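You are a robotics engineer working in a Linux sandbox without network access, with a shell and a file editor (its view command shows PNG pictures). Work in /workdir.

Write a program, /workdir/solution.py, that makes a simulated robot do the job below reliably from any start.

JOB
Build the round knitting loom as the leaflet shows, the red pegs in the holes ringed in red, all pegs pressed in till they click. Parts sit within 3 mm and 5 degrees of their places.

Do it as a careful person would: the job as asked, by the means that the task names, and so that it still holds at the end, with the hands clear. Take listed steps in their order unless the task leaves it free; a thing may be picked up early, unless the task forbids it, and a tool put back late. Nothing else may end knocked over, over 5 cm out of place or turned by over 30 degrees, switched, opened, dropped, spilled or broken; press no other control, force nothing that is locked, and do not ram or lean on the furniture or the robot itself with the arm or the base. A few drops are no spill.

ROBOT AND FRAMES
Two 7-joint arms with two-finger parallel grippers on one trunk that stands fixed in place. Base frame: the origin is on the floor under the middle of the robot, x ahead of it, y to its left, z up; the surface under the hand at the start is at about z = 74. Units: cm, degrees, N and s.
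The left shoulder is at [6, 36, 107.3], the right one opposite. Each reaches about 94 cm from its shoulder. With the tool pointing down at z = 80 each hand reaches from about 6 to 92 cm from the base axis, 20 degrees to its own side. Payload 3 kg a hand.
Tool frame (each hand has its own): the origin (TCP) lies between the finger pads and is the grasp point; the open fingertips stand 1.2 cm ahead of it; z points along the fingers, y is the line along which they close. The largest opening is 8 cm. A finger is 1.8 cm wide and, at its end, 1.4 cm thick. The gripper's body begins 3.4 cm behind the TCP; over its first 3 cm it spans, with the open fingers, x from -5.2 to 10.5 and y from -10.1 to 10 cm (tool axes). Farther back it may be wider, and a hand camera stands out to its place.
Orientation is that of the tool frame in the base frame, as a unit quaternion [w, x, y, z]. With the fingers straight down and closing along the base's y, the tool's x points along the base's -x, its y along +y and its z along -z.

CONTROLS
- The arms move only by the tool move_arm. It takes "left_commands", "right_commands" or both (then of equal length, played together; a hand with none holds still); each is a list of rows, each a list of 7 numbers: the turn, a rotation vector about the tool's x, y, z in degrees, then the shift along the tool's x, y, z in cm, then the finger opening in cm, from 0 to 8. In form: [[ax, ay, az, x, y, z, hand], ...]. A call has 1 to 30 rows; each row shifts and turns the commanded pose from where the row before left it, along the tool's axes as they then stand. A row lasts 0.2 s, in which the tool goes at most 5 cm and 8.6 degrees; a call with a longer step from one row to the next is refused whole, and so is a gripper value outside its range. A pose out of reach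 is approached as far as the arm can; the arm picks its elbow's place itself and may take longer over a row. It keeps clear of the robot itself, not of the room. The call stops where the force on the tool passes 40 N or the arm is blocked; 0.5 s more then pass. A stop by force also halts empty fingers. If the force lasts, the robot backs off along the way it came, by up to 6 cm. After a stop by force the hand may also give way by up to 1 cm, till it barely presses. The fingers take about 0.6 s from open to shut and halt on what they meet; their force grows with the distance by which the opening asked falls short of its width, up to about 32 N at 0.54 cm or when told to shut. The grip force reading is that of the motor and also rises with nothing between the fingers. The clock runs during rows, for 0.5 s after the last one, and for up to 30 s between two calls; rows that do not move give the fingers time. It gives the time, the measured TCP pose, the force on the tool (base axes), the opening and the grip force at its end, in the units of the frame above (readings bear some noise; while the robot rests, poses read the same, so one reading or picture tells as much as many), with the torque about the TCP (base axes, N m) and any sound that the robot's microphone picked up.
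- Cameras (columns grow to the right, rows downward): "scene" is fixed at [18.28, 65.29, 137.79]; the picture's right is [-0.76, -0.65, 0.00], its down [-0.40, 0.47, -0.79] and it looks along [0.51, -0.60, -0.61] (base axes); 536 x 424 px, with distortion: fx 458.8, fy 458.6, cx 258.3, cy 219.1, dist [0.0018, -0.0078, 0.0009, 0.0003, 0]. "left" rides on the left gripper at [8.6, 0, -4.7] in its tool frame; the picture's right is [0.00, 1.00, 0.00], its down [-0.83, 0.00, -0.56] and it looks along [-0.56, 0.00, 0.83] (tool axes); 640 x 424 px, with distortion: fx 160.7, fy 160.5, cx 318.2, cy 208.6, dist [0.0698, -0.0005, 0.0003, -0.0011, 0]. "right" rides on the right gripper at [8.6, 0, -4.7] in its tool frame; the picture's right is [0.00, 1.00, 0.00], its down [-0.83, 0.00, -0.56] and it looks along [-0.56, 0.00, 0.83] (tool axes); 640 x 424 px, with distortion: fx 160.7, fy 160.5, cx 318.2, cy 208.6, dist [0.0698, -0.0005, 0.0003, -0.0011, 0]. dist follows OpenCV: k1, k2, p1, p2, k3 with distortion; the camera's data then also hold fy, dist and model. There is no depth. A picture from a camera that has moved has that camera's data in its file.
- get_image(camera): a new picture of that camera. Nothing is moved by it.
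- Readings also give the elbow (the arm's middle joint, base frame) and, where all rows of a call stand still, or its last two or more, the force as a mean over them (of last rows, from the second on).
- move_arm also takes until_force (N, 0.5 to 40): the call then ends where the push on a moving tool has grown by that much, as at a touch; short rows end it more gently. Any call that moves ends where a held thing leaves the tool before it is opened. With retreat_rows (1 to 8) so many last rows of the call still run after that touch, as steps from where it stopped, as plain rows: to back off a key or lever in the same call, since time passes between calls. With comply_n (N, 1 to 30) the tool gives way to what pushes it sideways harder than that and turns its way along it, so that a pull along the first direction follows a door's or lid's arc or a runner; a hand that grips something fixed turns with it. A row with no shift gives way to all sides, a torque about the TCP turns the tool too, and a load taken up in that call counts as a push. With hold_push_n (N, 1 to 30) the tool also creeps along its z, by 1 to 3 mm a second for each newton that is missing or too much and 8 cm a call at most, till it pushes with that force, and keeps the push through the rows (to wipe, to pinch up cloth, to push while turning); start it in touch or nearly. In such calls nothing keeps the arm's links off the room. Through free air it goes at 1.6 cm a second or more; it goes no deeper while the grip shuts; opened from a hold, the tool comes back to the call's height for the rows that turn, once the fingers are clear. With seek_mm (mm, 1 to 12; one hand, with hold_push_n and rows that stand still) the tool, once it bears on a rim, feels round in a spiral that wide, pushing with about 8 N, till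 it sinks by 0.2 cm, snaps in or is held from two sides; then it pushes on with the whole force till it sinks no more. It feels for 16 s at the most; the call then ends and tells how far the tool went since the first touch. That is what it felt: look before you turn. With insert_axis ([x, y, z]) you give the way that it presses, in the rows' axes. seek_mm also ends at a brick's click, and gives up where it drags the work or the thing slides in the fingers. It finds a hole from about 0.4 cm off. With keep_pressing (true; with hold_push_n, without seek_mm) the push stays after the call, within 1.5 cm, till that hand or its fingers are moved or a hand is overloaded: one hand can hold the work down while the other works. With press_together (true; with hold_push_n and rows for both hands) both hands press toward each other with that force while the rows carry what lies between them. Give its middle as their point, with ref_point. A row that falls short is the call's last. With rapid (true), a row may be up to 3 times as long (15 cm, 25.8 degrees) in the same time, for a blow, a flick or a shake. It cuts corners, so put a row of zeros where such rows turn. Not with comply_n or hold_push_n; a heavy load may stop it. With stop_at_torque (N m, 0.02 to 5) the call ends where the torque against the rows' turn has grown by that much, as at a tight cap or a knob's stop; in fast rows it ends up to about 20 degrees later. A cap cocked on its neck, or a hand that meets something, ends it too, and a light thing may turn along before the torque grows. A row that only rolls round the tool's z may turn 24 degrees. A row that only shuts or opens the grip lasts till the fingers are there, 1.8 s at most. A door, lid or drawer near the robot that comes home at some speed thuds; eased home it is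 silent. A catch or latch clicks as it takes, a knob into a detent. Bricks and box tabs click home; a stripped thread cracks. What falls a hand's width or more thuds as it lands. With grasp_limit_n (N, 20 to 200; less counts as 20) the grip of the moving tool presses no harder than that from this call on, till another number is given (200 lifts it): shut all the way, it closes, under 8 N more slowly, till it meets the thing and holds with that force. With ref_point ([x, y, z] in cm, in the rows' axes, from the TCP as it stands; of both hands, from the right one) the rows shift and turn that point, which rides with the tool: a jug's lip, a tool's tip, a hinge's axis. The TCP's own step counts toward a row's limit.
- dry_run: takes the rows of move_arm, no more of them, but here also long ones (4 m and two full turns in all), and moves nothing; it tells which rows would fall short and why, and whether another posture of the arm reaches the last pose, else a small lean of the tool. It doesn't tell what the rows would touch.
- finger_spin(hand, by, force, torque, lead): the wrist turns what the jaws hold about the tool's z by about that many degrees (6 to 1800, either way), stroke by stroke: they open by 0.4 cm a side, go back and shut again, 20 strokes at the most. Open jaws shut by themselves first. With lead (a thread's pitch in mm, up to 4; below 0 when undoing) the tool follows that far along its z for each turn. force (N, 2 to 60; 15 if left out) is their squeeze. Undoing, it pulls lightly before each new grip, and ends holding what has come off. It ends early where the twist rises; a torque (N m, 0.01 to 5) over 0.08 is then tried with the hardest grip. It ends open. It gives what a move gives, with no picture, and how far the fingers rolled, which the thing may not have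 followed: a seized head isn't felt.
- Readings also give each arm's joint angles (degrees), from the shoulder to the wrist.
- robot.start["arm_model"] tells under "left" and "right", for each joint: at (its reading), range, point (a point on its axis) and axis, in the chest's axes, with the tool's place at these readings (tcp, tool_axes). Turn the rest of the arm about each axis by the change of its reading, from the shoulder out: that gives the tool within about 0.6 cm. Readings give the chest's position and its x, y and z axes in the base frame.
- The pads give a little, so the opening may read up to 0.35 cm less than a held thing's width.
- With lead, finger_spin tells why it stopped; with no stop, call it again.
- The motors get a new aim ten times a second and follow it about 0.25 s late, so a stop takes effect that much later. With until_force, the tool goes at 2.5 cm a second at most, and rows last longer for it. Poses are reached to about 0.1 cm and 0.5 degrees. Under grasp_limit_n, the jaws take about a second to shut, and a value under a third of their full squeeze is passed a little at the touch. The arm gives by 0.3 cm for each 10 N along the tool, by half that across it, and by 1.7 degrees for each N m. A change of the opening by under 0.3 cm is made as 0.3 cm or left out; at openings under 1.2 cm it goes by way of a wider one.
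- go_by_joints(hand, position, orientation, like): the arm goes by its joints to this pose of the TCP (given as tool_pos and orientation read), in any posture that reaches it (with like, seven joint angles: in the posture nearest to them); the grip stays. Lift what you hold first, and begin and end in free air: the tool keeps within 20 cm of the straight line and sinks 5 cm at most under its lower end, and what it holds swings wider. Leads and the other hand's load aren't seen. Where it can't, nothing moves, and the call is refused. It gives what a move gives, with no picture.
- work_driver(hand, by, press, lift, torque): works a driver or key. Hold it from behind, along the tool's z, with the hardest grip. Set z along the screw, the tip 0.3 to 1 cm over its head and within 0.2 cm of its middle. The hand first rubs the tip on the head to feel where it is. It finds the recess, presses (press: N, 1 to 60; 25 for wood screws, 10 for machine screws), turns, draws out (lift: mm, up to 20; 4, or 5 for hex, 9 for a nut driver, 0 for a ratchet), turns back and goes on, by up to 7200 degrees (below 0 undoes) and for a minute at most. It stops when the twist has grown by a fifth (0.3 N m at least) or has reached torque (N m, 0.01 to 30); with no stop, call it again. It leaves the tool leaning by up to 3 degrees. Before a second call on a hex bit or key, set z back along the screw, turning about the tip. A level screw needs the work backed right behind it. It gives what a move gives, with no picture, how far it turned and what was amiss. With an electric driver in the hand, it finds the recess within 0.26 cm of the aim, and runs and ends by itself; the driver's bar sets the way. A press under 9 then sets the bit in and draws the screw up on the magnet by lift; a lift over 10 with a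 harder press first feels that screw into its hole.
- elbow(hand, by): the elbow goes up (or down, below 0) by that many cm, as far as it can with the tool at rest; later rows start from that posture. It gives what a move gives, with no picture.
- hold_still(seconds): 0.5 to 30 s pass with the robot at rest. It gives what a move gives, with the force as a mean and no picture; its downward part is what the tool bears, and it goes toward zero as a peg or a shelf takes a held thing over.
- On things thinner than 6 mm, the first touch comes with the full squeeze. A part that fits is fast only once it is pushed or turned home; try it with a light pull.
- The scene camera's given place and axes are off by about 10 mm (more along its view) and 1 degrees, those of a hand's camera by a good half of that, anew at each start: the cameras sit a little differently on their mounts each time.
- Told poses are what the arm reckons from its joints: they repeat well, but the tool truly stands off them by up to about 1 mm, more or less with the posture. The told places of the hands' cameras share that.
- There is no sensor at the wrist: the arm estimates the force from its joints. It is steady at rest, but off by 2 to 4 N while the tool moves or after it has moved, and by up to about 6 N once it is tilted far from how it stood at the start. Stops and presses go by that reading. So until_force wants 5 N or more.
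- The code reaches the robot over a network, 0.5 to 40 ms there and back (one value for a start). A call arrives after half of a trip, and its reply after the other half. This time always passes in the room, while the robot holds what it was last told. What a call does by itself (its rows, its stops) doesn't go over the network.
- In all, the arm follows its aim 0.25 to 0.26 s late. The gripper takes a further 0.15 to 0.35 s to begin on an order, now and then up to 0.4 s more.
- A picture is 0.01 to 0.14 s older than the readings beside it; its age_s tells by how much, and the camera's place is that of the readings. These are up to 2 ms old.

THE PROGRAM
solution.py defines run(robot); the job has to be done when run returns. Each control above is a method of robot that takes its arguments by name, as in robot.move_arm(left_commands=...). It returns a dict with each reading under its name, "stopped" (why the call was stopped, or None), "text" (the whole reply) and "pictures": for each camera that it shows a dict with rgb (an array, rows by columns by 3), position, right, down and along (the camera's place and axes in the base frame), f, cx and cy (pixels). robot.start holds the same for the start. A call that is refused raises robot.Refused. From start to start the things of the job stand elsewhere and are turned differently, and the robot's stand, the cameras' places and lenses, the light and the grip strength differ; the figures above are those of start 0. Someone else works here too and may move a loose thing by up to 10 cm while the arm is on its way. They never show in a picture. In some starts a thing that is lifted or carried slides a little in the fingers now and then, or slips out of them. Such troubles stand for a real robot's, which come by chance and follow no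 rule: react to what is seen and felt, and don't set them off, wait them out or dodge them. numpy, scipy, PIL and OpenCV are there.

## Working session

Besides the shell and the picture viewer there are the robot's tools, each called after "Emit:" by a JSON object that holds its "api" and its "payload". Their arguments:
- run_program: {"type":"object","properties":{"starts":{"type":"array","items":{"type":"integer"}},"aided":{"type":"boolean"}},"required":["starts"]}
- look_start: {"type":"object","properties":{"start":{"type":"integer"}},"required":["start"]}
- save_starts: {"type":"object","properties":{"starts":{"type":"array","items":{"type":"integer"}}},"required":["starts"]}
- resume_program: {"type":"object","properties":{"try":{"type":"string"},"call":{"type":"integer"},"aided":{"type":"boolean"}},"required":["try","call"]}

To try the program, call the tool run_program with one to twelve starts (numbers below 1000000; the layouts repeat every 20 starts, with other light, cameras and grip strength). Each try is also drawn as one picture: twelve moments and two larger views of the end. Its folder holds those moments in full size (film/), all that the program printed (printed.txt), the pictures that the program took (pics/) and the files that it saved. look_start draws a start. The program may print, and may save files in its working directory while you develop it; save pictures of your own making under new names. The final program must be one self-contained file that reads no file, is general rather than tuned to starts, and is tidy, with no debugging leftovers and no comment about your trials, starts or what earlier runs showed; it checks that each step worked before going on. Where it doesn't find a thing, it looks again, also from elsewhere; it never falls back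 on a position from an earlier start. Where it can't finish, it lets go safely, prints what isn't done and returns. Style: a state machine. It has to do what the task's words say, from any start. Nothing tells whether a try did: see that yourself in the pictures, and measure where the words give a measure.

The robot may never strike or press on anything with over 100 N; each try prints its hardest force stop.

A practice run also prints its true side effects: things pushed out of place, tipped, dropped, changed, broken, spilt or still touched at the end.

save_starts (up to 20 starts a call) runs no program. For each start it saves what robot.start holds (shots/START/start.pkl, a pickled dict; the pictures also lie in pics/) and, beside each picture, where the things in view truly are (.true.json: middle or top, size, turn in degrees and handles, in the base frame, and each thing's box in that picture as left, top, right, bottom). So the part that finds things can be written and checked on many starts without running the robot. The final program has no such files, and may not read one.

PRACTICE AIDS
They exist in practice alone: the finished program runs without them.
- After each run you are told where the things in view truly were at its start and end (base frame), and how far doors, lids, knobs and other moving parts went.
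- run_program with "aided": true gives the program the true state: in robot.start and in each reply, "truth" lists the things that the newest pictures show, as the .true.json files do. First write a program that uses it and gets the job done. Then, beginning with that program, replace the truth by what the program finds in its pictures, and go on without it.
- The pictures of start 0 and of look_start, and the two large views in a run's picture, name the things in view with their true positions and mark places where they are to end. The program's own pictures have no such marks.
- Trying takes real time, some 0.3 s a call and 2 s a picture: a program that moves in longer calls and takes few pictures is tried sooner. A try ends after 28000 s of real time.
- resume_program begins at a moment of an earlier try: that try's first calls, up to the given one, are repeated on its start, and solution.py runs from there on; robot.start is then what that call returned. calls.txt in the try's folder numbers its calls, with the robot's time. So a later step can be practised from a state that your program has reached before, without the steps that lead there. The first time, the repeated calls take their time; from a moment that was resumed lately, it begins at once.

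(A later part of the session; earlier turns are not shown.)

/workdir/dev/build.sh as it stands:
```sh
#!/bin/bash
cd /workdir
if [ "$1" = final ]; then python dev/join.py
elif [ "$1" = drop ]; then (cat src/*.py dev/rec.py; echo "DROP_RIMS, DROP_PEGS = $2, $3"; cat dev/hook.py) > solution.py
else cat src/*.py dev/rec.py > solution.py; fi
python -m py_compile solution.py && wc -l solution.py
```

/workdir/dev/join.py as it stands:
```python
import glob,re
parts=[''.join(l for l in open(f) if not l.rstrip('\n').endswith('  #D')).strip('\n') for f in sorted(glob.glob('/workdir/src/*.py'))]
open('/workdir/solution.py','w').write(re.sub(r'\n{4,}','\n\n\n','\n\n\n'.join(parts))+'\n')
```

```bash
cd /workdir && dev/build.sh final && grep -nE "#D|trace\(|rec\.pkl|open\(|truth|pickle" solution.py; awk 'length>120' solution.py | wc -l; sed -n 1,420p solution.py
```

```text
1876 solution.py
0
"""Builds the round knitting loom in the leaflet's order: base ring, four quarter rims, red pegs, white pegs.

The class Job at the end is the state machine. The left hand draws the ring into reach and seats the rims;
the right hand presses the pegs in till they click. All places come from the hand cameras, whose mounts are
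calibrated on the holes of the ring.

Units are cm, degrees and N. Poses are 4x4 matrices in the robot's base frame.
"""
import collections
import enum
import itertools
import math

import cv2
import numpy as np
from scipy import ndimage
from scipy.optimize import least_squares
from scipy.spatial.transform import Rotation

# The table and what stands on it.
TABLE_Z = 74.0
MAT_Z = TABLE_Z + 1.2
MAT_HALF = (14.5, 9.5)
HOLDER_Z = TABLE_Z + 3.1
HOLDER_HALF = (9.7, 9.7)
HOLDER_PITCH = 4.8
HOLDER_PEG_TOP = TABLE_Z + 7.2
LEAFLET_HALF_WIDTH = 21.0
LEAFLET_LEAN = 25.0

# The parts of the table that are searched for each thing, as a middle and how far from it.
RING_AREA = (np.array([68.0, 5.0]), 28)
MAT_AREA = (np.array([70.0, 38.0]), 24)
HOLDER_AREA = (np.array([70.0, -25.0]), 24)
LEAFLET_AREA = (np.array([96.0, 5.0]), 20)

# The kit.
RING_Z = TABLE_Z + 1.7
RING_RADII = (6.0, 10.8)
RIM_RADII = (6.6, 10.4)
RIM_HEIGHT = 1.6
RIM_HALF_ANGLE = 44.3
HOLE_CIRCLE = 8.5
HOLE_ANGLES = -33.75 + 22.5 * np.arange(16)
PEG_LENGTH = 6.5
PEG_STEM = 2.4
HEAD_DEPTH = 0.28
SEATED_PEG_TOP = TABLE_Z + 7.4

# The robot.
SHOULDER = {"left": np.array([6.0, 36.0, 107.3]), "right": np.array([6.0, -36.0, 107.3])}
TWIST_RANGE = {"left": (-209.0, 119.0), "right": (-119.0, 209.0)}
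ARM_LENGTH = 71.9
FLAT_REACH = 78.6
WRIST_ALONG, WRIST_ASIDE = 20.7, 8.8
CAMERA_PLACE = np.array([8.56, 0.0, -4.67])
CAMERA_TILT = 34.2
UP = np.array([0.0, 0.0, 1.0])
POINT_DOWN = np.diag([-1.0, 1.0, -1.0])
STILL = (0.0,) * 6

# How the work is done.
PEG_GRIP_DEPTH = 2.0  # below the top of the head
PEG_HOVER = 7.5  # above its place, for a look
AT_HEAD_Z = SEATED_PEG_TOP - PEG_GRIP_DEPTH + 0.3  # a grip above this may touch a seated peg's head
HAND_ROOM = 20.3  # from the loom's middle to anything that is as high as the gripper's body
AWKWARD = 4.0  # the cost from which a grip on a rim is changed for a better one
PATIENCE = 8  # how often a state may come round without the loom growing


# ---------------------------------------------------------------- geometry

def turn(vector):
    """Rotation matrix of a rotation vector in degrees."""
    return Rotation.from_rotvec(np.array(vector, float), degrees=True).as_matrix()


def turn_vector(matrix):
    return Rotation.from_matrix(matrix[:3, :3]).as_rotvec(degrees=True)


def frame(place=(0, 0, 0), axes=None):
    pose = np.eye(4)
    pose[:3, 3] = place
    if axes is not None:
        pose[:3, :3] = axes
    return pose


def level(x, y, z, yaw):
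    """A pose whose z points straight up."""
    return frame((x, y, z), turn((0, 0, yaw)))


def shifted(pose, by):
    return frame(pose[:3, 3] + np.asarray(by, float), pose[:3, :3])


def nudged(pose, step):
    """The pose moved by (x, y, z, turn about x, y, z) in its own axes."""
    return pose @ frame(step[:3], turn(step[3:]))


def inverse(pose):
    return frame(-pose[:3, :3].T @ pose[:3, 3], pose[:3, :3].T)


def carry(pose, points):
    """Points that are given in the axes of a pose, in the outer frame."""
    return np.asarray(points, float) @ pose[:3, :3].T + pose[:3, 3]


def polar(radius, angle, z=0.0):
    radius, angle, z = np.broadcast_arrays(radius, np.radians(angle), z)
    return np.stack([radius * np.cos(angle), radius * np.sin(angle), z], -1).astype(float)


def bearing(vector):
    return math.degrees(math.atan2(vector[1], vector[0]))


def wrap(angle, period=360.0):
    return (angle + period / 2) % period - period / 2


def norm(vector):
    return np.linalg.norm(vector, axis=-1)


def swing(start, end):
    """The shortest rotation vector that takes one unit vector to another."""
    axis = np.cross(start, end)
    return axis / max(norm(axis), 1e-9) * math.degrees(math.atan2(norm(axis), np.dot(start, end)))


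def tool_axes(yaw, lean=0.0):
    """Fingers down, turned by yaw; a positive lean lifts the camera's side."""
    return turn((0, 0, yaw)) @ POINT_DOWN @ turn((0, lean, 0))


def tilt_and_yaw(pose):
    """A tool pose's tilt away from straight down, as a rotation vector, and its yaw before that tilt."""
    tilt = swing(-UP, pose[:3, 2])
    return tilt, bearing(turn(-tilt) @ -pose[:3, 0])


def square_grid(half, cell):
    steps = cell * np.arange(-round(half / cell), round(half / cell) + 1)
    x, y = np.meshgrid(steps, steps)
    return np.dstack([x, y, np.zeros_like(x)])


def circle(radius, count, z=0.0):
    return polar(radius, np.arange(count) * 360 / count, z)


def rectangle(half_x, half_y, spacing=0.5):
    """Points along the outline of a rectangle."""
    corners = np.array([(-half_x, -half_y, 0), (half_x, -half_y, 0), (half_x, half_y, 0), (-half_x, half_y, 0)])
    return np.vstack([np.linspace(a, b, math.ceil(norm(b - a) / spacing), endpoint=False)
                      for a, b in zip(corners, np.roll(corners, -1, 0))])


def sheet(xs, ys, spacing, z=0.0):
    """Points all over a level rectangle that spans the two ranges."""
    x, y = np.meshgrid(*(np.linspace(a, b, math.ceil((b - a) / spacing) + 1) for a, b in (xs, ys)))
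    return np.column_stack([x.ravel(), y.ravel(), np.full(x.size, z)])


def sector(radii, half_angle, spacing, z=0.0):
    """Points all over a part of a flat ring."""
    points = sheet(radii, np.radians((-half_angle, half_angle)) * radii[1], spacing)
    return polar(points[:, 0], np.degrees(points[:, 1] / radii[1]), z)


# ---------------------------------------------------------------- pictures

class View:
    """A picture from a hand camera, with the tool pose at which it was taken.

    Its colours are kept as tones: ln(R/G), ln(G/B) and ln(G), less those of the table.
    """

    def __init__(self, picture, tool_place, gap, mount, table_tone=0.0):
        light = np.log(picture["rgb"][..., :3].astype(np.float32) + 4)
        red, green, blue = np.moveaxis(light, -1, 0)
        self.tone = np.dstack([red - green, green - blue, green]) - np.float32(table_tone)
        self.lens = np.array([picture["f"], picture.get("fy", picture["f"])], float)
        self.middle = np.array([picture["cx"], picture["cy"]], float)
        self.dist = np.array(picture.get("dist", np.zeros(5)), float)
        axes = Rotation.from_matrix(np.array([picture["right"], picture["down"], picture["along"]]).T).as_matrix()
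        self.seat = frame(CAMERA_PLACE, turn((0, -CAMERA_TILT, 0)) @ turn((0, 0, 90)))
        self.tool = frame(tool_place, axes @ self.seat[:3, :3].T)
        self.remount(mount)
        self.clear = np.ones(self.tone.shape[:2], np.uint8)
        for outline in hand_outlines(gap):
            cv2.fillPoly(self.clear, [self.project(carry(self.tool, outline)).astype(np.int32)], 0)
        self.clear = cv2.erode(self.clear, np.ones((5, 5) if np.any(mount) else (21, 21), np.uint8))

    def remount(self, mount):
        self.camera = nudged(self.tool @ self.seat, mount)
        self.eye = self.camera[:3, 3]

    def project(self, points):
        local = (np.asarray(points, float) - self.eye) @ self.camera[:3, :3]
        flat = local[..., :2] / np.maximum(local[..., 2:], 0.2 * norm(local)[..., None])
        x, y = flat[..., 0], flat[..., 1]
        k1, k2, p1, p2, k3 = self.dist
        r2 = x * x + y * y
        gain = 1 + r2 * (k1 + r2 * (k2 + r2 * k3))
        bent = np.stack([x * gain + 2 * p1 * x * y + p2 * (r2 + 2 * x * x),
                         y * gain + p1 * (r2 + 2 * y * y) + 2 * p2 * x * y], -1)
        ahead = local[..., 2:] > 0.2 * norm(local)[..., None]
        return np.where(ahead, self.lens * bent + self.middle, 5000.0 * np.sign(flat + 1e-9))

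    def hide(self, points, radius=6):
        """Leaves out the part of the picture that a cloud of points covers."""
        for pixel in self.project(points).astype(int):
            cv2.circle(self.clear, tuple(map(int, pixel)), radius, 0, -1)

    def sample(self, points, image=None):
        """The tones (or another image's values) at a table of points, and which of them the camera sees."""
        pixels = self.project(points).astype(np.float32)
        image = self.tone if image is None else image
        tone = cv2.remap(image, pixels, None, cv2.INTER_LINEAR, borderMode=cv2.BORDER_REPLICATE)
        return tone, cv2.remap(self.clear, pixels, None, cv2.INTER_NEAREST) > 0

    def patch(self, pose, half, cell):
        """The picture laid onto the xy plane of a pose: rows go with y, columns with x."""
        return self.sample(carry(pose, square_grid(half, cell)))


def hand_outlines(gap):
    """What the hand hides from its own camera, as outlines in the tool frame."""
    across = np.linspace(-10, 10, 21)
    yield [(3.0, y, -3.7) for y in across] + [(3.0, y, -7.0) for y in across[::-1]]
    for sign in (-1, 1):
        yield [(x, sign * (gap / 2 + y), z) for x, y, z in
               [(0.9, 0, 1.1), (0.9, 0.9, 1.1), (1.0, 1.8, -1.2), (1.1, 2.7, -3.8), (1.1, 0.6, -3.8),
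                (-1.0, 0.6, -3.8), (-0.9, 0, -0.8), (-0.9, 0, 1.1)]]


# ---------------------------------------------------------------- finding and measuring

def ramp(value, zero, one):
    return np.clip((value - zero) / (one - zero), 0, 1)


# Measures of evidence take a table of tones and the size of its cells, and give about 1 for a good match.

def redness(tone, cell=None):
    return ramp(tone[..., 0], 0.2, 0.4)


def walnut(tone, cell=None):
    return ramp(tone[..., 0], 0.02, 0.1) * ramp(tone[..., 2], -0.05, -0.3) * ramp(tone[..., 1], -0.3, -0.2)


def slate(tone, cell=None):
    return ramp(tone[..., 0], -0.1, -0.18) * ramp(tone[..., 1], -0.1, -0.22) * ramp(tone[..., 2], 0.45, 0.15)


def whiteness(tone, cell=None):
    return ramp(tone[..., 1], -0.12, -0.24) * ramp(tone[..., 2], -0.15, 0.15)


def hole_evidence(tone, cell):
    return cv2.dilate(disc_match(hole_shade(tone), 0.42, cell), np.ones((3, 3), np.uint8))


def head_evidence(tone, cell):
    return np.maximum(disc_match(white_shade(tone), 0.8, cell), disc_match(red_shade(tone), 0.8, cell))


# Shades are grey pictures in which one kind of round mark is bright.

def hole_shade(tone):
    return -np.exp(tone[..., 0] + tone[..., 2])


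def white_shade(tone):
    return np.exp(tone[..., 2] - tone[..., 1])


def red_shade(tone):
    return 0.5 + np.exp(tone[..., 2]) * np.maximum(np.expm1(tone[..., 0]), 0)


def disc_match(shade, radius, cell):
    """How much each place looks like the middle of a disc that stands out, from -1 to 1."""
    disc = ramp(norm(square_grid(1.55 * radius, cell)), radius + 0.1, radius - 0.1).astype(np.float32)
    shade = cv2.copyMakeBorder(shade.astype(np.float32), *[len(disc) // 2] * 4, cv2.BORDER_REPLICATE)
    mean = cv2.blur(shade, disc.shape)
    spread = np.sqrt(np.maximum(cv2.blur(shade * shade, disc.shape) - mean * mean, 0))
    match = cv2.filter2D(shade, -1, (disc - disc.mean()) / (disc.std() * disc.size))
    inner = slice(len(disc) // 2, -(len(disc) // 2))
    return (match / np.hypot(spread, 0.04 * np.abs(mean) + 1e-3))[inner, inner]


def search(view, layers, centre, reach, yaws, cell):
    """The best match of a level pattern near a centre, as score, x, y and yaw.

    A layer of the pattern is a height, a measure of evidence, points and their total weight.
    """
    extent = max(norm(points[:, :2]).max() for _, _, points, _ in layers) + cell
    size = round(extent / cell)
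    maps = {}
    for height, evidence, _, _ in layers:
        if (height, evidence) not in maps:
            tone, seen = view.patch(frame((*centre[:2], height)), (round(reach / cell) + size) * cell, cell)
            maps[height, evidence] = np.float32(evidence(tone, cell) * seen)
    best = (-np.inf, 0.0, 0.0, 0.0)
    for yaw in yaws:
        kernels = {key: np.zeros((2 * size + 1,) * 2, np.float32) for key in maps}
        for height, evidence, points, weight in layers:
            cells = np.round(points @ turn((0, 0, -yaw)) / cell).astype(int) + size
            np.add.at(kernels[height, evidence], (cells[:, 1], cells[:, 0]), weight / len(points))
        total = sum(cv2.matchTemplate(maps[key], kernels[key], cv2.TM_CCORR) for key in maps)
        _, score, _, place = cv2.minMaxLoc(total)
        best = max(best, (score, *(centre[:2] + cell * (np.array(place) - len(total) // 2)), yaw))
    return best


# A round mark on a thing, such as a hole or a peg's head, with its place in the thing's frame.
Mark = collections.namedtuple("Mark", "place radius shade")


def spot(view, pose, mark, slack):
    """The pixel at which a round mark shows near its expected place, or None."""
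    cell = mark.radius / 9
    at = pose @ frame(mark.place)
    tone, seen = view.patch(at, slack + 1.55 * mark.radius, cell)
    match = disc_match(mark.shade(tone), mark.radius, cell)
    away = norm(square_grid(slack + 1.55 * mark.radius, cell))
    seen = cv2.erode(np.uint8(seen), np.ones((19, 19), np.uint8)) > 0
    row, column = np.unravel_index(np.where(seen & (away <= slack), match, -1).argmax(), match.shape)
    near = match[row - 1:row + 2, column - 1:column + 2]
    if near.shape != (3, 3) or not seen[row, column] or not 0.55 < near[1, 1] == near.max():
        return None
    fine = [(a - c) / (2 * (a - 2 * b + c) - 1e-9) for a, b, c in (near[1], near[:, 1])]
    return view.project(carry(at, (*(cell * (np.array([column, row]) + fine - len(match) // 2)), 0.0)))


def spot_all(view, pose, marks, slack):
    """The places and the pixels of those marks that show, and how vague they are beside a small hole."""
    found = [(mark, spot(view, pose, mark, slack)) for mark in marks]
    found = [(*mark.place, *pixel, max(mark.radius / 0.43, 1.0)) for mark, pixel in found if pixel is not None]
    return np.hsplit(np.reshape(found, (-1, 6)), [3, 5])


def fit(view, start, marks, leeway, slacks):
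    """Moves a pose until its marks meet the picture; gives the pose and how many marks agree.

    leeway tells how far the pose is expected to be off along and about each of its axes.
    """
    leeway, step, agreeing = np.array(leeway, float), np.zeros(6), 0
    for slack in slacks:
        places, pixels, vagueness = spot_all(view, nudged(start, step * leeway), marks, slack)
        if len(places) < 2:
            return start, 0

        def misses(step):
            return (view.project(carry(nudged(start, step * leeway), places)) - pixels) / vagueness

        for loss, scale in (("soft_l1", 3.0), ("cauchy", 2.0)):
            step = least_squares(lambda step: np.r_[misses(step).ravel() / 0.3, step], step,
                                 loss=loss, f_scale=scale).x
        agreeing = int(np.sum(norm(misses(step)) < 1.2))
    return nudged(start, step * leeway), agreeing


RING_MARKS = [Mark(place, 0.43, hole_shade) for place in polar(HOLE_CIRCLE, HOLE_ANGLES, -0.07)]


def table_tone(view):
    """The table's colour: the commonest of the yellowish ones in front of the robot."""
    tone, seen = view.patch(frame((68, view.eye[1], TABLE_Z)), 40, 0.5)
    band = np.abs(square_grid(40, 0.5)[..., 0]) < 12
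    tones = tone[seen & band]
    return np.median(tones[tones[:, 1] > np.percentile(tones[:, 1], 85) - 0.12], axis=0)


def find_ring(view, near, reach):
    """Roughly where the bare base ring is, by its dark wood, or None."""
    layers = [(RING_Z, walnut, np.vstack([circle(r, 60) for r in (6.6, 7.4, 9.5, 10.2)]), 1.0),
              (RING_Z, walnut, np.vstack([circle(4.4, 40), circle(12.6, 80)]), -1.0)]
    score, x, y, _ = search(view, layers, near, reach, [0.0], 0.25)
    return np.array([x, y, RING_Z]) if score > 0.25 else None


def sight_ring(view, near, yaw):
    """The ring's holes in a picture from a camera whose mount is not known yet."""
    centre = find_ring(view, near, 5.0)
    if centre is None:
        return None
    matches = []
    for rise in np.arange(-3.0, 3.1, 0.5):
        lifted = centre + (view.eye - centre) * rise / (view.eye[2] - RING_Z)
        layers = [(lifted[2], hole_evidence, polar(HOLE_CIRCLE, HOLE_ANGLES), 1.0)]
        matches.append((*search(view, layers, lifted, 3.2, yaw + np.arange(-11.25, 11.25, 1.5), 0.1), lifted[2]))
    _, x, y, yaw, z = max(matches)
    pose, agreeing = fit(view, level(x, y, z, yaw), RING_MARKS, (1, 1, 1, 1.5, 1.5, 3), (0.6, 0.4))
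    return pose if agreeing >= 8 else None


def calibrate(views, poses):
    """How a camera sits on its mount and where the ring is, or None if the views disagree."""
    sightings = [spot_all(view, pose, RING_MARKS, 0.3) for view, pose in zip(views, poses)]
    start = level(*poses[0][:2, 3], RING_Z, bearing(poses[0][:, 0]))

    def ring_of(guess):
        return nudged(start, (guess[6], guess[7], 0, 0, 0, guess[8]))

    def misses(guess):
        for view in views:
            view.remount(guess[:6])
        return np.vstack([view.project(carry(ring_of(guess), places)) - pixels
                          for view, (places, pixels, _) in zip(views, sightings)])

    guess = least_squares(lambda guess: np.r_[misses(guess).ravel() / 0.3, guess[:6] / 0.7], np.zeros(9),
```

Emit:
{"api": "run_program", "payload": {"starts": [25639,26740,27841,28942,29043,30144,31245,32346,33447,34548,35649,36750]}}

```text
start 25639: the program ran to its end; ended at 573 s after 358 calls; force stops 0; side effects: none; picture: runs/034_start25639/film.png
truly, at the start (base frame, cm): loom base ring middle [66.5, 2.0, 75.4], turned -175.0 degrees; quarter rim middle [56.8, 28.5, 76.0], turned -90.0 degrees; quarter rim middle [63.8, 28.5, 76.0], turned -90.0 degrees; quarter rim middle [70.8, 28.5, 76.0], turned -90.0 degrees; quarter rim middle [83.7, 29.4, 75.7], turned -25.0 degrees; loom peg middle [60.3, -20.3, 77.9], turned -90.0 degrees; loom peg middle [65.1, -20.3, 77.9], turned -90.0 degrees; loom peg middle [69.9, -20.3, 77.9], turned -90.0 degrees; loom peg middle [74.7, -20.3, 77.9], turned -90.0 degrees; loom peg middle [74.7, -25.1, 77.9], turned -90.0 degrees; loom peg middle [60.3, -25.1, 77.9], turned -90.0 degrees; loom peg middle [65.1, -25.1, 77.9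], turned -90.0 degrees; loom peg middle [69.9, -25.1, 77.9], turned -90.0 degrees; loom peg middle [69.9, -29.9, 77.9], turned -90.0 degrees; loom peg middle [74.7, -29.9, 77.9], turned -90.0 degrees; loom peg middle [60.3, -29.9, 77.9], turned -90.0 degrees
truly, at the end (base frame, cm): loom base ring middle [65.7, 0.5, 75.4], turned -176.0 degrees; quarter rim middle [73.2, 1.0, 76.5], turned -86.0 degrees; quarter rim middle [66.2, -7.1, 76.5], turned -176.0 degrees; quarter rim middle [65.1, 8.0, 76.5], turned 4.0 degrees; quarter rim middle [58.2, -0.1, 76.5], turned 94.0 degrees; loom peg middle [73.1, -3.7, 78.1], turned -80.0 degrees; loom peg middle [60.5, 7.1, 78.2], turned -31.0 degrees; loom peg middle [59.0, -4.8, 78.1], turned -43.0 degrees; loom peg middle [70.9, -6.2, 78.2], turned 139.0 degrees; loom peg middle [61.5, -6.9, 78.2], turned -70.0 degrees; loom peg middle [72.4, 5.7, 78.2], turned -39.0 degrees; loom peg middle [63.4, 8.6, 78.2], turned -40.0 degrees; loom peg middle [57.5, -1.8, 78.2], turned -130.0 degrees; loom peg middle [58.3, 4.6, 78.2], turned -61.0 degrees; loom peg middle [68.0, -7.7, 78.2], turned -40.0 degrees; loom peg middle [73.9, 2.7, 78.2], turned -70.0 degrees
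Done: the loom is built.

start 26740: the program ran to its end; ended at 561 s after 347 calls; force stops 0; side effects: none; picture: runs/034_start26740/film.png
truly, at the start (base frame, cm): loom base ring middle [66.0, 5.8, 75.4], turned -121.0 degrees; quarter rim middle [54.2, 36.6, 76.0], turned -95.0 degrees; quarter rim middle [61.2, 36.0, 76.0], turned -95.0 degrees; quarter rim middle [68.2, 35.5, 76.0], turned -95.0 degrees; quarter rim middle [82.0, 41.1, 75.7], turned 153.0 degrees; loom peg middle [60.9, -16.8, 77.9], turned -93.0 degrees; loom peg middle [65.7, -17.1, 77.9], turned -93.0 degrees; loom peg middle [70.5, -17.4, 77.9], turned -93.0 degrees; loom peg middle [75.3, -17.7, 77.9], turned -93.0 degrees; loom peg middle [75.0, -22.5, 77.9], turned -93.0 degrees; loom peg middle [60.6, -21.6, 77.9], turned -93.0 degrees; loom peg middle [65.4, -21.9, 77.9], turned -93.0 degrees; loom peg middle [70.2, -22.2, 77.9], turned -93.0 degrees; loom peg middle [69.9, -27.0, 77.9], turned -93.0 degrees; loom peg middle [74.7, -27.3, 77.9], turned -93.0 degrees; loom peg middle [60.3, -26.4, 77.9], turned -93.0 degrees
truly, at the end (base frame, cm): loom base ring middle [63.4, 4.1, 75.4], turned -123.0 degrees; quarter rim middle [69.7, -0.1, 76.5], turned -123.0 degrees; quarter rim middle [59.2, -2.2, 76.5], turned 146.0 degrees; quarter rim middle [67.6, 10.4, 76.5], turned -33.0 degrees; quarter rim middle [57.1, 8.2, 76.5], turned 57.0 degrees; loom peg middle [71.2, 7.4, 78.2], turned -85.0 degrees; loom peg middle [54.9, 4.0, 78.2], turned -44.0 degrees; loom peg middle [63.5, -4.4, 78.1], turned -63.0 degrees; loom peg middle [71.9, 4.1, 78.1], turned 147.0 degrees; loom peg middle [66.7, -3.8, 78.2], turned -74.0 degrees; loom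 peg middle [63.3, 12.6, 78.2], turned -113.0 degrees; loom peg middle [55.5, 7.3, 78.2], turned -44.0 degrees; loom peg middle [60.2, -3.8, 78.2], turned -43.0 degrees; loom peg middle [55.6, 0.8, 78.2], turned -64.0 degrees; loom peg middle [71.3, 0.9, 78.2], turned -53.0 degrees; loom peg middle [66.6, 11.9, 78.2], turned -45.0 degrees
Done: the loom is built.

start 27841: the program ran to its end; ended at 586 s after 351 calls; force stops 0; side effects: none; picture: runs/034_start27841/film.png
truly, at the start (base frame, cm): loom base ring middle [70.8, -6.3, 75.4], turned 178.0 degrees; quarter rim middle [55.5, 29.3, 76.0], turned -84.0 degrees; quarter rim middle [62.5, 30.0, 76.0], turned -84.0 degrees; quarter rim middle [69.4, 30.7, 76.0], turned -84.0 degrees; quarter rim middle [84.9, 34.6, 75.5], turned -18.0 degrees; loom peg middle [59.0, -24.0, 77.9], turned -86.0 degrees; loom peg middle [63.8, -23.7, 77.9], turned -86.0 degrees; loom peg middle [68.6, -23.4, 77.9], turned -86.0 degrees; loom peg middle [73.3, -23.1, 77.9], turned -86.0 degrees; loom peg middle [73.7, -27.9, 77.9], turned -86.0 degrees; loom peg middle [59.3, -28.8, 77.9], turned -86.0 degrees; loom peg middle [64.1, -28.5, 77.9], turned -86.0 degrees; loom peg middle [68.9, -28.2, 77.9], turned -86.0 degrees; loom peg middle [69.2, -33.0, 77.9], turned -86.0 degrees; loom peg middle [74.0, -32.7, 77.9], turned -86.0 degrees; loom peg middle [59.6, -33.6, 77.9], turned -86.0 degrees
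truly, at the end (base frame, cm): loom base ring middle [65.1, -1.4, 75.4], turned 178.0 degrees; quarter rim middle [72.6, -1.7, 76.5], turned -92.0 degrees; quarter rim middle [65.3, 6.1, 76.5], turned -2.0 degrees; quarter rim middle [64.8, -8.9, 76.5], turned 178.0 degrees; quarter rim middle [57.5, -1.1, 76.5], turned 88.0 degrees; loom peg middle [72.0, -6.4, 78.1], turned -76.0 degrees; loom peg middle [60.6, 5.8, 78.2], turned -28.0 degrees; loom peg middle [57.8, -5.9, 78.1], turned 54.0 degrees; loom peg middle [69.5, -8.6, 78.2], turned 154.0 degrees; loom peg middle [60.1, -8.3, 78.2], turned -66.0 degrees; loom peg middle [73.5, -0.1, 78.1], turned -66.0 degrees; loom peg middle [63.7, 7.0, 78.1], turned -26.0 degrees; loom peg middle [56.8, 0.6, 78.2], turned -37.0 degrees; loom peg middle [58.2, 3.6, 78.2], turned -56.0 degrees; loom peg middle [63.1, -9.7, 78.1], turned -15.0 degrees; loom peg middle [73.3, -3.4, 78.2], turned -67.0 degrees
Done: the loom is built.

start 28942: the program ran to its end; ended at 598 s after 364 calls; force stops 0; side effects: none; picture: runs/034_start28942/film.png
truly, at the start (base frame, cm): loom base ring middle [61.5, -2.0, 75.4], turned -5.0 degrees; quarter rim middle [55.0, 26.5, 76.0], turned -90.0 degrees; quarter rim middle [62.0, 26.5, 76.0], turned -90.0 degrees; quarter rim middle [69.0, 26.5, 76.0], turned -90.0 degrees; quarter rim middle [81.0, 32.9, 75.9], turned -10.0 degrees; loom peg middle [58.8, -21.8, 77.9], turned -89.0 degrees; loom peg middle [63.6, -21.7, 77.9], turned -89.0 degrees; loom peg middle [68.4, -21.6, 77.9], turned -89.0 degrees; loom peg middle [73.2, -21.5, 77.9], turned -89.0 degrees; loom peg middle [73.3, -26.3, 77.9], turned -89.0 degrees; loom peg middle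 [58.9, -26.6, 77.9], turned -89.0 degrees; loom peg middle [63.7, -26.5, 77.9], turned -89.0 degrees; loom peg middle [68.5, -26.4, 77.9], turned -89.0 degrees; loom peg middle [68.6, -31.2, 77.9], turned -89.0 degrees; loom peg middle [73.4, -31.1, 77.9], turned -89.0 degrees; loom peg middle [59.0, -31.4, 77.9], turned -89.0 degrees
truly, at the end (base frame, cm): loom base ring middle [61.3, -0.4, 75.4], turned -5.0 degrees; quarter rim middle [62.0, 7.2, 76.5], turned -5.0 degrees; quarter rim middle [60.7, -7.9, 76.5], turned 175.0 degrees; quarter rim middle [68.9, -1.0, 76.5], turned -95.0 degrees; quarter rim middle [53.8, 0.2, 76.5], turned 85.0 degrees; loom peg middle [68.0, -5.7, 78.2], turned -79.0 degrees; loom peg middle [57.2, 7.1, 78.2], turned -29.0 degrees; loom peg middle [53.9, -4.5, 78.2], turned 52.0 degrees; loom peg middle [65.5, -7.8, 78.2], turned -89.0 degrees; loom peg middle [56.1, -7.0, 78.1], turned -68.0 degrees; loom peg middle [68.8, 3.8, 78.2], turned -53.0 degrees; loom peg middle [60.4, 8.1, 78.2], turned -48.0 degrees; loom peg middle [52.9, -1.3, 78.2], turned -129.0 degrees; loom peg middle [54.7, 4.9, 78.2], turned -49.0 degrees; loom peg middle [62.3, -8.8, 78.1], turned 91.0 degrees; loom peg middle [69.8, 0.6, 78.2], turned -109.0 degrees
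Done: the loom is built.

start 29043: the program ran to its end; ended at 573 s after 354 calls; force stops 0; side effects: none; picture: runs/034_start29043/film.png
truly, at the start (base frame, cm): loom base ring middle [77.9, 2.4, 75.4], turned -12.0 degrees; quarter rim middle [65.7, 33.4, 76.0], turned -96.0 degrees; quarter rim middle [72.7, 32.7, 76.0], turned -96.0 degrees; quarter rim middle [79.7, 32.0, 76.0], turned -96.0 degrees; quarter rim middle [87.8, 33.7, 76.0], turned -90.0 degrees; loom peg middle [70.3, -15.8, 77.9], turned -89.0 degrees; loom peg middle [75.1, -15.7, 77.9], turned -89.0 degrees; loom peg middle [79.9, -15.6, 77.9], turned -89.0 degrees; loom peg middle [84.7, -15.5, 77.9], turned -89.0 degrees; loom peg middle [84.8, -20.3, 77.9], turned -89.0 degrees; loom peg middle [70.4, -20.6, 77.9], turned -89.0 degrees; loom peg middle [75.2, -20.5, 77.9], turned -89.0 degrees; loom peg middle [80.0, -20.4, 77.9], turned -89.0 degrees; loom peg middle [80.1, -25.2, 77.9], turned -89.0 degrees; loom peg middle [84.9, -25.1, 77.9], turned -89.0 degrees; loom peg middle [70.5, -25.4, 77.9], turned -89.0 degrees
truly, at the end (base frame, cm): loom base ring middle [63.7, 3.3, 75.4], turned -12.0 degrees; quarter rim middle [71.1, 1.8, 76.5], turned -101.0 degrees; quarter rim middle [65.3, 10.7, 76.5], turned -12.0 degrees; quarter rim middle [62.2, -4.1, 76.5], turned 168.0 degrees; quarter rim middle [56.3, 4.8, 76.5], turned 78.0 degrees; loom peg middle [57.8, 9.4, 78.1], turned -74.0 degrees; loom peg middle [66.9, -4.6, 78.2], turned 141.0 degrees; loom peg middle [71.6, 6.5, 78.1], turned -29.0 degrees; loom peg middle [60.5, 11.2, 78.2], turned 140.0 degrees; loom peg middle [69.8, 9.3, 78.1], turned -68.0 degrees; loom peg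 middle [55.8, 0.1, 78.2], turned -118.0 degrees; loom peg middle [63.7, -5.2, 78.1], turned -58.0 degrees; loom peg middle [72.2, 3.3, 78.2], turned -39.0 degrees; loom peg middle [69.7, -2.7, 78.2], turned -69.0 degrees; loom peg middle [63.8, 11.8, 78.2], turned -59.0 degrees; loom peg middle [55.2, 3.4, 78.2], turned -39.0 degrees
Done: the loom is built.

start 30144: the program ran to its end; ended at 529 s after 329 calls; force stops 0; side effects: none; picture: runs/034_start30144/film.png
truly, at the start (base frame, cm): loom base ring middle [54.6, 13.0, 75.4], turned -9.0 degrees; quarter rim middle [52.8, 43.9, 76.0], turned 89.0 degrees; quarter rim middle [62.0, 41.5, 76.0], turned -90.0 degrees; quarter rim middle [69.0, 41.5, 76.0], turned -90.0 degrees; quarter rim middle [81.4, 49.5, 75.8], turned 35.0 degrees; loom peg middle [59.4, -9.2, 77.9], turned -82.0 degrees; loom peg middle [64.2, -8.6, 77.9], turned -82.0 degrees; loom peg middle [68.9, -7.9, 77.9], turned -82.0 degrees; loom peg middle [73.7, -7.3, 77.9], turned -82.0 degrees; loom peg middle [74.3, -12.0, 77.9], turned -82.0 degrees; loom peg middle [60.1, -14.0, 77.9], turned -82.0 degrees; loom peg middle [64.8, -13.3, 77.9], turned -82.0 degrees; loom peg middle [69.6, -12.7, 77.9], turned -82.0 degrees; loom peg middle [70.2, -17.4, 77.9], turned -82.0 degrees; loom peg middle [75.0, -16.8, 77.9], turned -82.0 degrees; loom peg middle [60.7, -18.7, 77.9], turned -82.0 degrees
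truly, at the end (base frame, cm): loom base ring middle [54.7, 12.9, 75.4], turned -8.0 degrees; quarter rim middle [62.2, 11.9, 76.5], turned -98.0 degrees; quarter rim middle [55.7, 20.4, 76.5], turned -8.0 degrees; quarter rim middle [53.6, 5.5, 76.5], turned 172.0 degrees; quarter rim middle [47.2, 14.0, 76.5], turned 82.0 degrees; loom peg middle [61.0, 7.3, 78.2], turned -72.0 degrees; loom peg middle [47.0, 9.2, 78.1], turned -112.0 degrees; loom peg middle [58.4, 5.3, 78.2], turned -72.0 degrees; loom peg middle [49.0, 6.6, 78.2], turned -52.0 degrees; loom peg middle [62.3, 16.6, 78.1], turned -63.0 degrees; loom peg middle [54.2, 21.4, 78.1], turned -22.0 degrees; loom peg middle [46.2, 12.4, 78.2], turned -32.0 degrees; loom peg middle [55.2, 4.4, 78.1], turned -152.0 degrees; loom peg middle [63.2, 13.4, 78.2], turned -62.0 degrees; loom peg middle [57.5, 21.0, 78.1], turned -33.0 degrees; loom peg middle [60.3, 19.3, 78.1], turned -52.0 degrees
Done: the loom is built.

start 31245: the program ran to its end; ended at 549 s after 334 calls; force stops 0; side effects: none; picture: runs/034_start31245/film.png
truly, at the start (base frame, cm): loom base ring middle [61.0, 10.6, 75.4], turned -49.0 degrees; quarter rim middle [52.5, 47.2, 76.0], turned -114.0 degrees; quarter rim middle [62.0, 38.9, 76.0], turned -91.0 degrees; quarter rim middle [69.0, 38.8, 76.0], turned -91.0 degrees; quarter rim middle [82.1, 42.4, 75.7], turned -13.0 degrees; loom peg middle [59.1, -10.6, 77.9], turned -92.0 degrees; loom peg middle [63.9, -10.8, 77.9], turned -92.0 degrees; loom peg middle [68.7, -11.0, 77.9], turned -92.0 degrees; loom peg middle [73.5, -11.2, 77.9], turned -92.0 degrees; loom peg middle [73.3, -16.0, 77.9], turned -92.0 degrees; loom peg middle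 [58.9, -15.4, 77.9], turned -92.0 degrees; loom peg middle [63.7, -15.6, 77.9], turned -92.0 degrees; loom peg middle [68.5, -15.8, 77.9], turned -92.0 degrees; loom peg middle [68.3, -20.6, 77.9], turned -92.0 degrees; loom peg middle [73.1, -20.8, 77.9], turned -92.0 degrees; loom peg middle [58.7, -20.2, 77.9], turned -92.0 degrees
truly, at the end (base frame, cm): loom base ring middle [59.5, 9.1, 75.4], turned -50.0 degrees; quarter rim middle [64.4, 3.3, 76.5], turned -140.0 degrees; quarter rim middle [65.3, 14.0, 76.5], turned -50.0 degrees; quarter rim middle [54.6, 14.8, 76.5], turned 40.0 degrees; quarter rim middle [53.8, 4.2, 76.5], turned 130.0 degrees; loom peg middle [51.1, 8.1, 78.2], turned -73.0 degrees; loom peg middle [63.7, 1.7, 78.2], turned -132.0 degrees; loom peg middle [67.7, 6.8, 78.2], turned 147.0 degrees; loom peg middle [61.9, 17.3, 78.2], turned -92.0 degrees; loom peg middle [68.0, 10.1, 78.2], turned -73.0 degrees; loom peg middle [51.4, 11.4, 78.2], turned -42.0 degrees; loom peg middle [54.3, 2.4, 78.2], turned -52.0 degrees; loom peg middle [66.2, 3.8, 78.2], turned -52.0 degrees; loom peg middle [60.5, 0.6, 78.2], turned -73.0 degrees; loom peg middle [64.8, 15.8, 78.2], turned -43.0 degrees; loom peg middle [52.9, 14.3, 78.2], turned -43.0 degrees
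Done: the loom is built.

start 32346: the program ran to its end; ended at 511 s after 324 calls; force stops 0; side effects: none; picture: runs/034_start32346/film.png
truly, at the start (base frame, cm): loom base ring middle [62.2, -6.0, 75.4], turned -117.0 degrees; quarter rim middle [59.4, 22.8, 76.0], turned -80.0 degrees; quarter rim middle [66.3, 24.0, 76.0], turned -80.0 degrees; quarter rim middle [73.2, 25.2, 76.0], turned -80.0 degrees; quarter rim middle [80.1, 26.4, 76.0], turned -80.0 degrees; loom peg middle [65.5, -26.8, 77.9], turned -88.0 degrees; loom peg middle [70.3, -26.7, 77.9], turned -88.0 degrees; loom peg middle [75.1, -26.6, 77.9], turned -88.0 degrees; loom peg middle [79.9, -26.4, 77.9], turned -88.0 degrees; loom peg middle [80.0, -31.2, 77.9], turned -88.0 degrees; loom peg middle [65.6, -31.6, 77.9], turned -88.0 degrees; loom peg middle [70.4, -31.5, 77.9], turned -88.0 degrees; loom peg middle [75.2, -31.3, 77.9], turned -88.0 degrees; loom peg middle [75.4, -36.1, 77.9], turned -88.0 degrees; loom peg middle [80.2, -36.0, 77.9], turned -88.0 degrees; loom peg middle [65.8, -36.4, 77.9], turned -88.0 degrees
truly, at the end (base frame, cm): loom base ring middle [62.4, -6.0, 75.4], turned -117.0 degrees; quarter rim middle [69.1, -9.5, 76.5], turned -117.0 degrees; quarter rim middle [65.9, 0.7, 76.5], turned -27.0 degrees; quarter rim middle [59.0, -12.7, 76.5], turned 153.0 degrees; quarter rim middle [55.7, -2.5, 76.5], turned 63.0 degrees; loom peg middle [69.9, -1.9, 78.2], turned -69.0 degrees; loom peg middle [54.0, -7.0, 78.2], turned -118.0 degrees; loom peg middle [63.4, -14.5, 78.1], turned -88.0 degrees; loom peg middle [70.8, -5.1, 78.2], turned -19.0 degrees; loom peg middle [66.5, -13.5, 78.1], turned -68.0 degrees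; loom peg middle [64.8, 2.2, 78.2], turned -39.0 degrees; loom peg middle [54.3, -3.6, 78.2], turned -39.0 degrees; loom peg middle [57.1, -12.7, 78.1], turned -109.0 degrees; loom peg middle [55.0, -10.1, 78.2], turned -59.0 degrees; loom peg middle [69.1, -11.3, 78.2], turned -49.0 degrees; loom peg middle [67.7, 0.6, 78.1], turned -51.0 degrees
Done: the loom is built.

start 33447: the program ran to its end; ended at 585 s after 352 calls; force stops 0; side effects: none; picture: runs/034_start33447/film.png
truly, at the start (base frame, cm): loom base ring middle [75.5, 6.6, 75.4], turned -116.0 degrees; quarter rim middle [62.0, 34.8, 76.0], turned -94.0 degrees; quarter rim middle [69.0, 34.4, 76.0], turned -94.0 degrees; quarter rim middle [75.9, 33.9, 76.0], turned -94.0 degrees; quarter rim middle [92.1, 37.2, 75.4], turned 37.0 degrees; loom peg middle [70.1, -16.6, 77.9], turned -96.0 degrees; loom peg middle [74.9, -17.1, 77.9], turned -96.0 degrees; loom peg middle [79.6, -17.5, 77.9], turned -96.0 degrees; loom peg middle [84.4, -18.0, 77.9], turned -96.0 degrees; loom peg middle [83.9, -22.8, 77.9], turned -96.0 degrees; loom peg middle [69.6, -21.4, 77.9], turned -96.0 degrees; loom peg middle [74.4, -21.8, 77.9], turned -96.0 degrees; loom peg middle [79.2, -22.3, 77.9], turned -96.0 degrees; loom peg middle [78.7, -27.1, 77.9], turned -96.0 degrees; loom peg middle [83.5, -27.6, 77.9], turned -96.0 degrees; loom peg middle [69.1, -26.1, 77.9], turned -96.0 degrees
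truly, at the end (base frame, cm): loom base ring middle [64.4, 2.0, 75.4], turned -115.0 degrees; quarter rim middle [71.2, -1.2, 76.5], turned -115.0 degrees; quarter rim middle [67.6, 8.9, 76.5], turned -25.0 degrees; quarter rim middle [61.2, -4.8, 76.5], turned 155.0 degrees; quarter rim middle [57.6, 5.3, 76.5], turned 65.0 degrees; loom peg middle [71.7, 6.4, 78.2], turned -77.0 degrees; loom peg middle [56.0, 0.8, 78.1], turned -137.0 degrees; loom peg middle [65.7, -6.4, 78.2], turned -66.0 degrees; loom peg middle [72.8, 3.3, 78.2], turned -157.0 degrees; loom peg middle [68.8, -5.3, 78.2], turned -75.0 degrees; loom peg middle [63.1, 10.4, 78.2], turned -55.0 degrees; loom peg middle [56.2, 4.1, 78.2], turned -46.0 degrees; loom peg middle [62.3, -6.2, 78.2], turned -46.0 degrees; loom peg middle [57.1, -2.4, 78.2], turned -66.0 degrees; loom peg middle [72.7, 0.0, 78.2], turned -97.0 degrees; loom peg middle [66.5, 10.3, 78.2], turned -45.0 degrees
Done: the loom is built.

start 34548: the program ran to its end; ended at 528 s after 331 calls; force stops 0; side effects: none; picture: runs/034_start34548/film.png
truly, at the start (base frame, cm): loom base ring middle [59.2, 0.5, 75.4], turned -75.0 degrees; quarter rim middle [52.1, 32.6, 76.0], turned -79.0 degrees; quarter rim middle [59.0, 33.9, 76.0], turned -79.0 degrees; quarter rim middle [65.9, 35.2, 76.0], turned -79.0 degrees; quarter rim middle [81.9, 37.9, 75.5], turned 16.0 degrees; loom peg middle [59.9, -18.5, 77.9], turned -90.0 degrees; loom peg middle [64.7, -18.5, 77.9], turned -90.0 degrees; loom peg middle [69.5, -18.5, 77.9], turned -90.0 degrees; loom peg middle [74.3, -18.5, 77.9], turned -90.0 degrees; loom peg middle [74.3, -23.3, 77.9], turned -90.0 degrees; loom peg middle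 [59.9, -23.3, 77.9], turned -90.0 degrees; loom peg middle [64.7, -23.3, 77.9], turned -90.0 degrees; loom peg middle [69.5, -23.3, 77.9], turned -90.0 degrees; loom peg middle [69.5, -28.1, 77.9], turned -90.0 degrees; loom peg middle [74.3, -28.1, 77.9], turned -90.0 degrees; loom peg middle [59.9, -28.1, 77.9], turned -90.0 degrees
truly, at the end (base frame, cm): loom base ring middle [57.6, 2.5, 75.4], turned -75.0 degrees; quarter rim middle [64.9, 4.4, 76.5], turned -76.0 degrees; quarter rim middle [59.5, -4.8, 76.5], turned -165.0 degrees; quarter rim middle [55.7, 9.8, 76.5], turned 15.0 degrees; quarter rim middle [50.3, 0.6, 76.5], turned 104.0 degrees; loom peg middle [60.4, 10.6, 78.2], turned -71.0 degrees; loom peg middle [52.0, -3.8, 78.2], turned -59.0 degrees; loom peg middle [64.0, -3.1, 78.2], turned -90.0 degrees; loom peg middle [63.3, 8.9, 78.2], turned -109.0 degrees; loom peg middle [65.6, -0.3, 78.2], turned -71.0 degrees; loom peg middle [51.3, 8.2, 78.1], turned 69.0 degrees; loom peg middle [50.0, -1.2, 78.2], turned -100.0 degrees; loom peg middle [61.3, -5.1, 78.2], turned -171.0 degrees; loom peg middle [54.8, -5.5, 78.2], turned -71.0 degrees; loom peg middle [65.3, 6.3, 78.2], turned -41.0 degrees; loom peg middle [53.9, 10.2, 78.2], turned -50.0 degrees
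Done: the loom is built.

start 35649: the program ran to its end; ended at 578 s after 353 calls; force stops 0; side effects: none; picture: runs/034_start35649/film.png
truly, at the start (base frame, cm): loom base ring middle [76.4, 11.1, 75.4], turned -86.0 degrees; quarter rim middle [62.8, 33.3, 76.0], turned -94.0 degrees; quarter rim middle [72.4, 40.0, 76.0], turned -94.0 degrees; quarter rim middle [79.4, 39.5, 76.0], turned -94.0 degrees; quarter rim middle [89.9, 42.2, 76.0], turned 84.0 degrees; loom peg middle [68.6, -13.8, 77.9], turned -83.0 degrees; loom peg middle [73.4, -13.2, 77.9], turned -83.0 degrees; loom peg middle [78.2, -12.6, 77.9], turned -83.0 degrees; loom peg middle [82.9, -12.0, 77.9], turned -83.0 degrees; loom peg middle [83.5, -16.8, 77.9], turned -83.0 degrees; loom peg middle [69.2, -18.6, 77.9], turned -83.0 degrees; loom peg middle [74.0, -18.0, 77.9], turned -83.0 degrees; loom peg middle [78.8, -17.4, 77.9], turned -83.0 degrees; loom peg middle [79.4, -22.1, 77.9], turned -83.0 degrees; loom peg middle [84.1, -21.5, 77.9], turned -83.0 degrees; loom peg middle [69.8, -23.3, 77.9], turned -83.0 degrees
truly, at the end (base frame, cm): loom base ring middle [63.6, 3.3, 75.4], turned -87.0 degrees; quarter rim middle [63.2, 10.8, 76.5], turned 3.0 degrees; quarter rim middle [71.2, 3.6, 76.5], turned -87.0 degrees; quarter rim middle [64.0, -4.3, 76.5], turned -177.0 degrees; quarter rim middle [56.1, 2.9, 76.5], turned 93.0 degrees; loom peg middle [68.0, 10.6, 78.2], turned -64.0 degrees; loom peg middle [56.8, -1.8, 78.2], turned -33.0 degrees; loom peg middle [68.7, -3.6, 78.1], turned -82.0 degrees; loom peg middle [70.4, 8.3, 78.2], turned -133.0 degrees; loom peg middle [70.9, -1.1, 78.1], turned -74.0 degrees; loom peg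 middle [58.5, 10.1, 78.2], turned -34.0 degrees; loom peg middle [55.4, 1.2, 78.2], turned -103.0 degrees; loom peg middle [65.7, -5.0, 78.2], turned 128.0 degrees; loom peg middle [59.3, -4.0, 78.2], turned -65.0 degrees; loom peg middle [71.9, 5.3, 78.2], turned -83.0 degrees; loom peg middle [61.5, 11.5, 78.2], turned -53.0 degrees
Done: the loom is built.

start 36750: the program ran to its end; ended at 562 s after 333 calls; force stops 0; side effects: none; picture: runs/034_start36750/film.png
truly, at the start (base frame, cm): loom base ring middle [57.3, 5.3, 75.4], turned 137.0 degrees; quarter rim middle [53.5, 41.7, 76.0], turned -89.0 degrees; quarter rim middle [61.3, 33.3, 76.0], turned -92.0 degrees; quarter rim middle [68.3, 33.1, 76.0], turned -92.0 degrees; quarter rim middle [84.1, 35.3, 75.5], turned -38.0 degrees; loom peg middle [58.8, -18.3, 77.9], turned -79.0 degrees; loom peg middle [63.6, -17.3, 77.9], turned -79.0 degrees; loom peg middle [68.3, -16.4, 77.9], turned -79.0 degrees; loom peg middle [73.0, -15.4, 77.9], turned -79.0 degrees; loom peg middle [73.9, -20.2, 77.9], turned -79.0 degrees; loom peg middle [59.8, -23.0, 77.9], turned -79.0 degrees; loom peg middle [64.5, -22.0, 77.9], turned -79.0 degrees; loom peg middle [69.2, -21.1, 77.9], turned -79.0 degrees; loom peg middle [70.1, -25.8, 77.9], turned -79.0 degrees; loom peg middle [74.9, -24.9, 77.9], turned -79.0 degrees; loom peg middle [60.7, -27.7, 77.9], turned -79.0 degrees
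truly, at the end (base frame, cm): loom base ring middle [57.7, 4.9, 75.4], turned 137.0 degrees; quarter rim middle [63.2, -0.3, 76.5], turned -133.0 degrees; quarter rim middle [62.9, 10.4, 76.5], turned -43.0 degrees; quarter rim middle [52.5, -0.6, 76.5], turned 136.0 degrees; quarter rim middle [52.2, 10.1, 76.5], turned 46.0 degrees; loom peg middle [56.3, -3.4, 78.2], turned 62.0 degrees; loom peg middle [64.9, 0.4, 78.2], turned -89.0 degrees; loom peg middle [62.6, -2.0, 78.2], turned -179.0 degrees; loom peg middle [59.6, -3.4, 78.2], turned -59.0 degrees; loom rim board middle [64.8, 33.2, 74.6], turned -92.0 degrees
Done: the loom is built.
```

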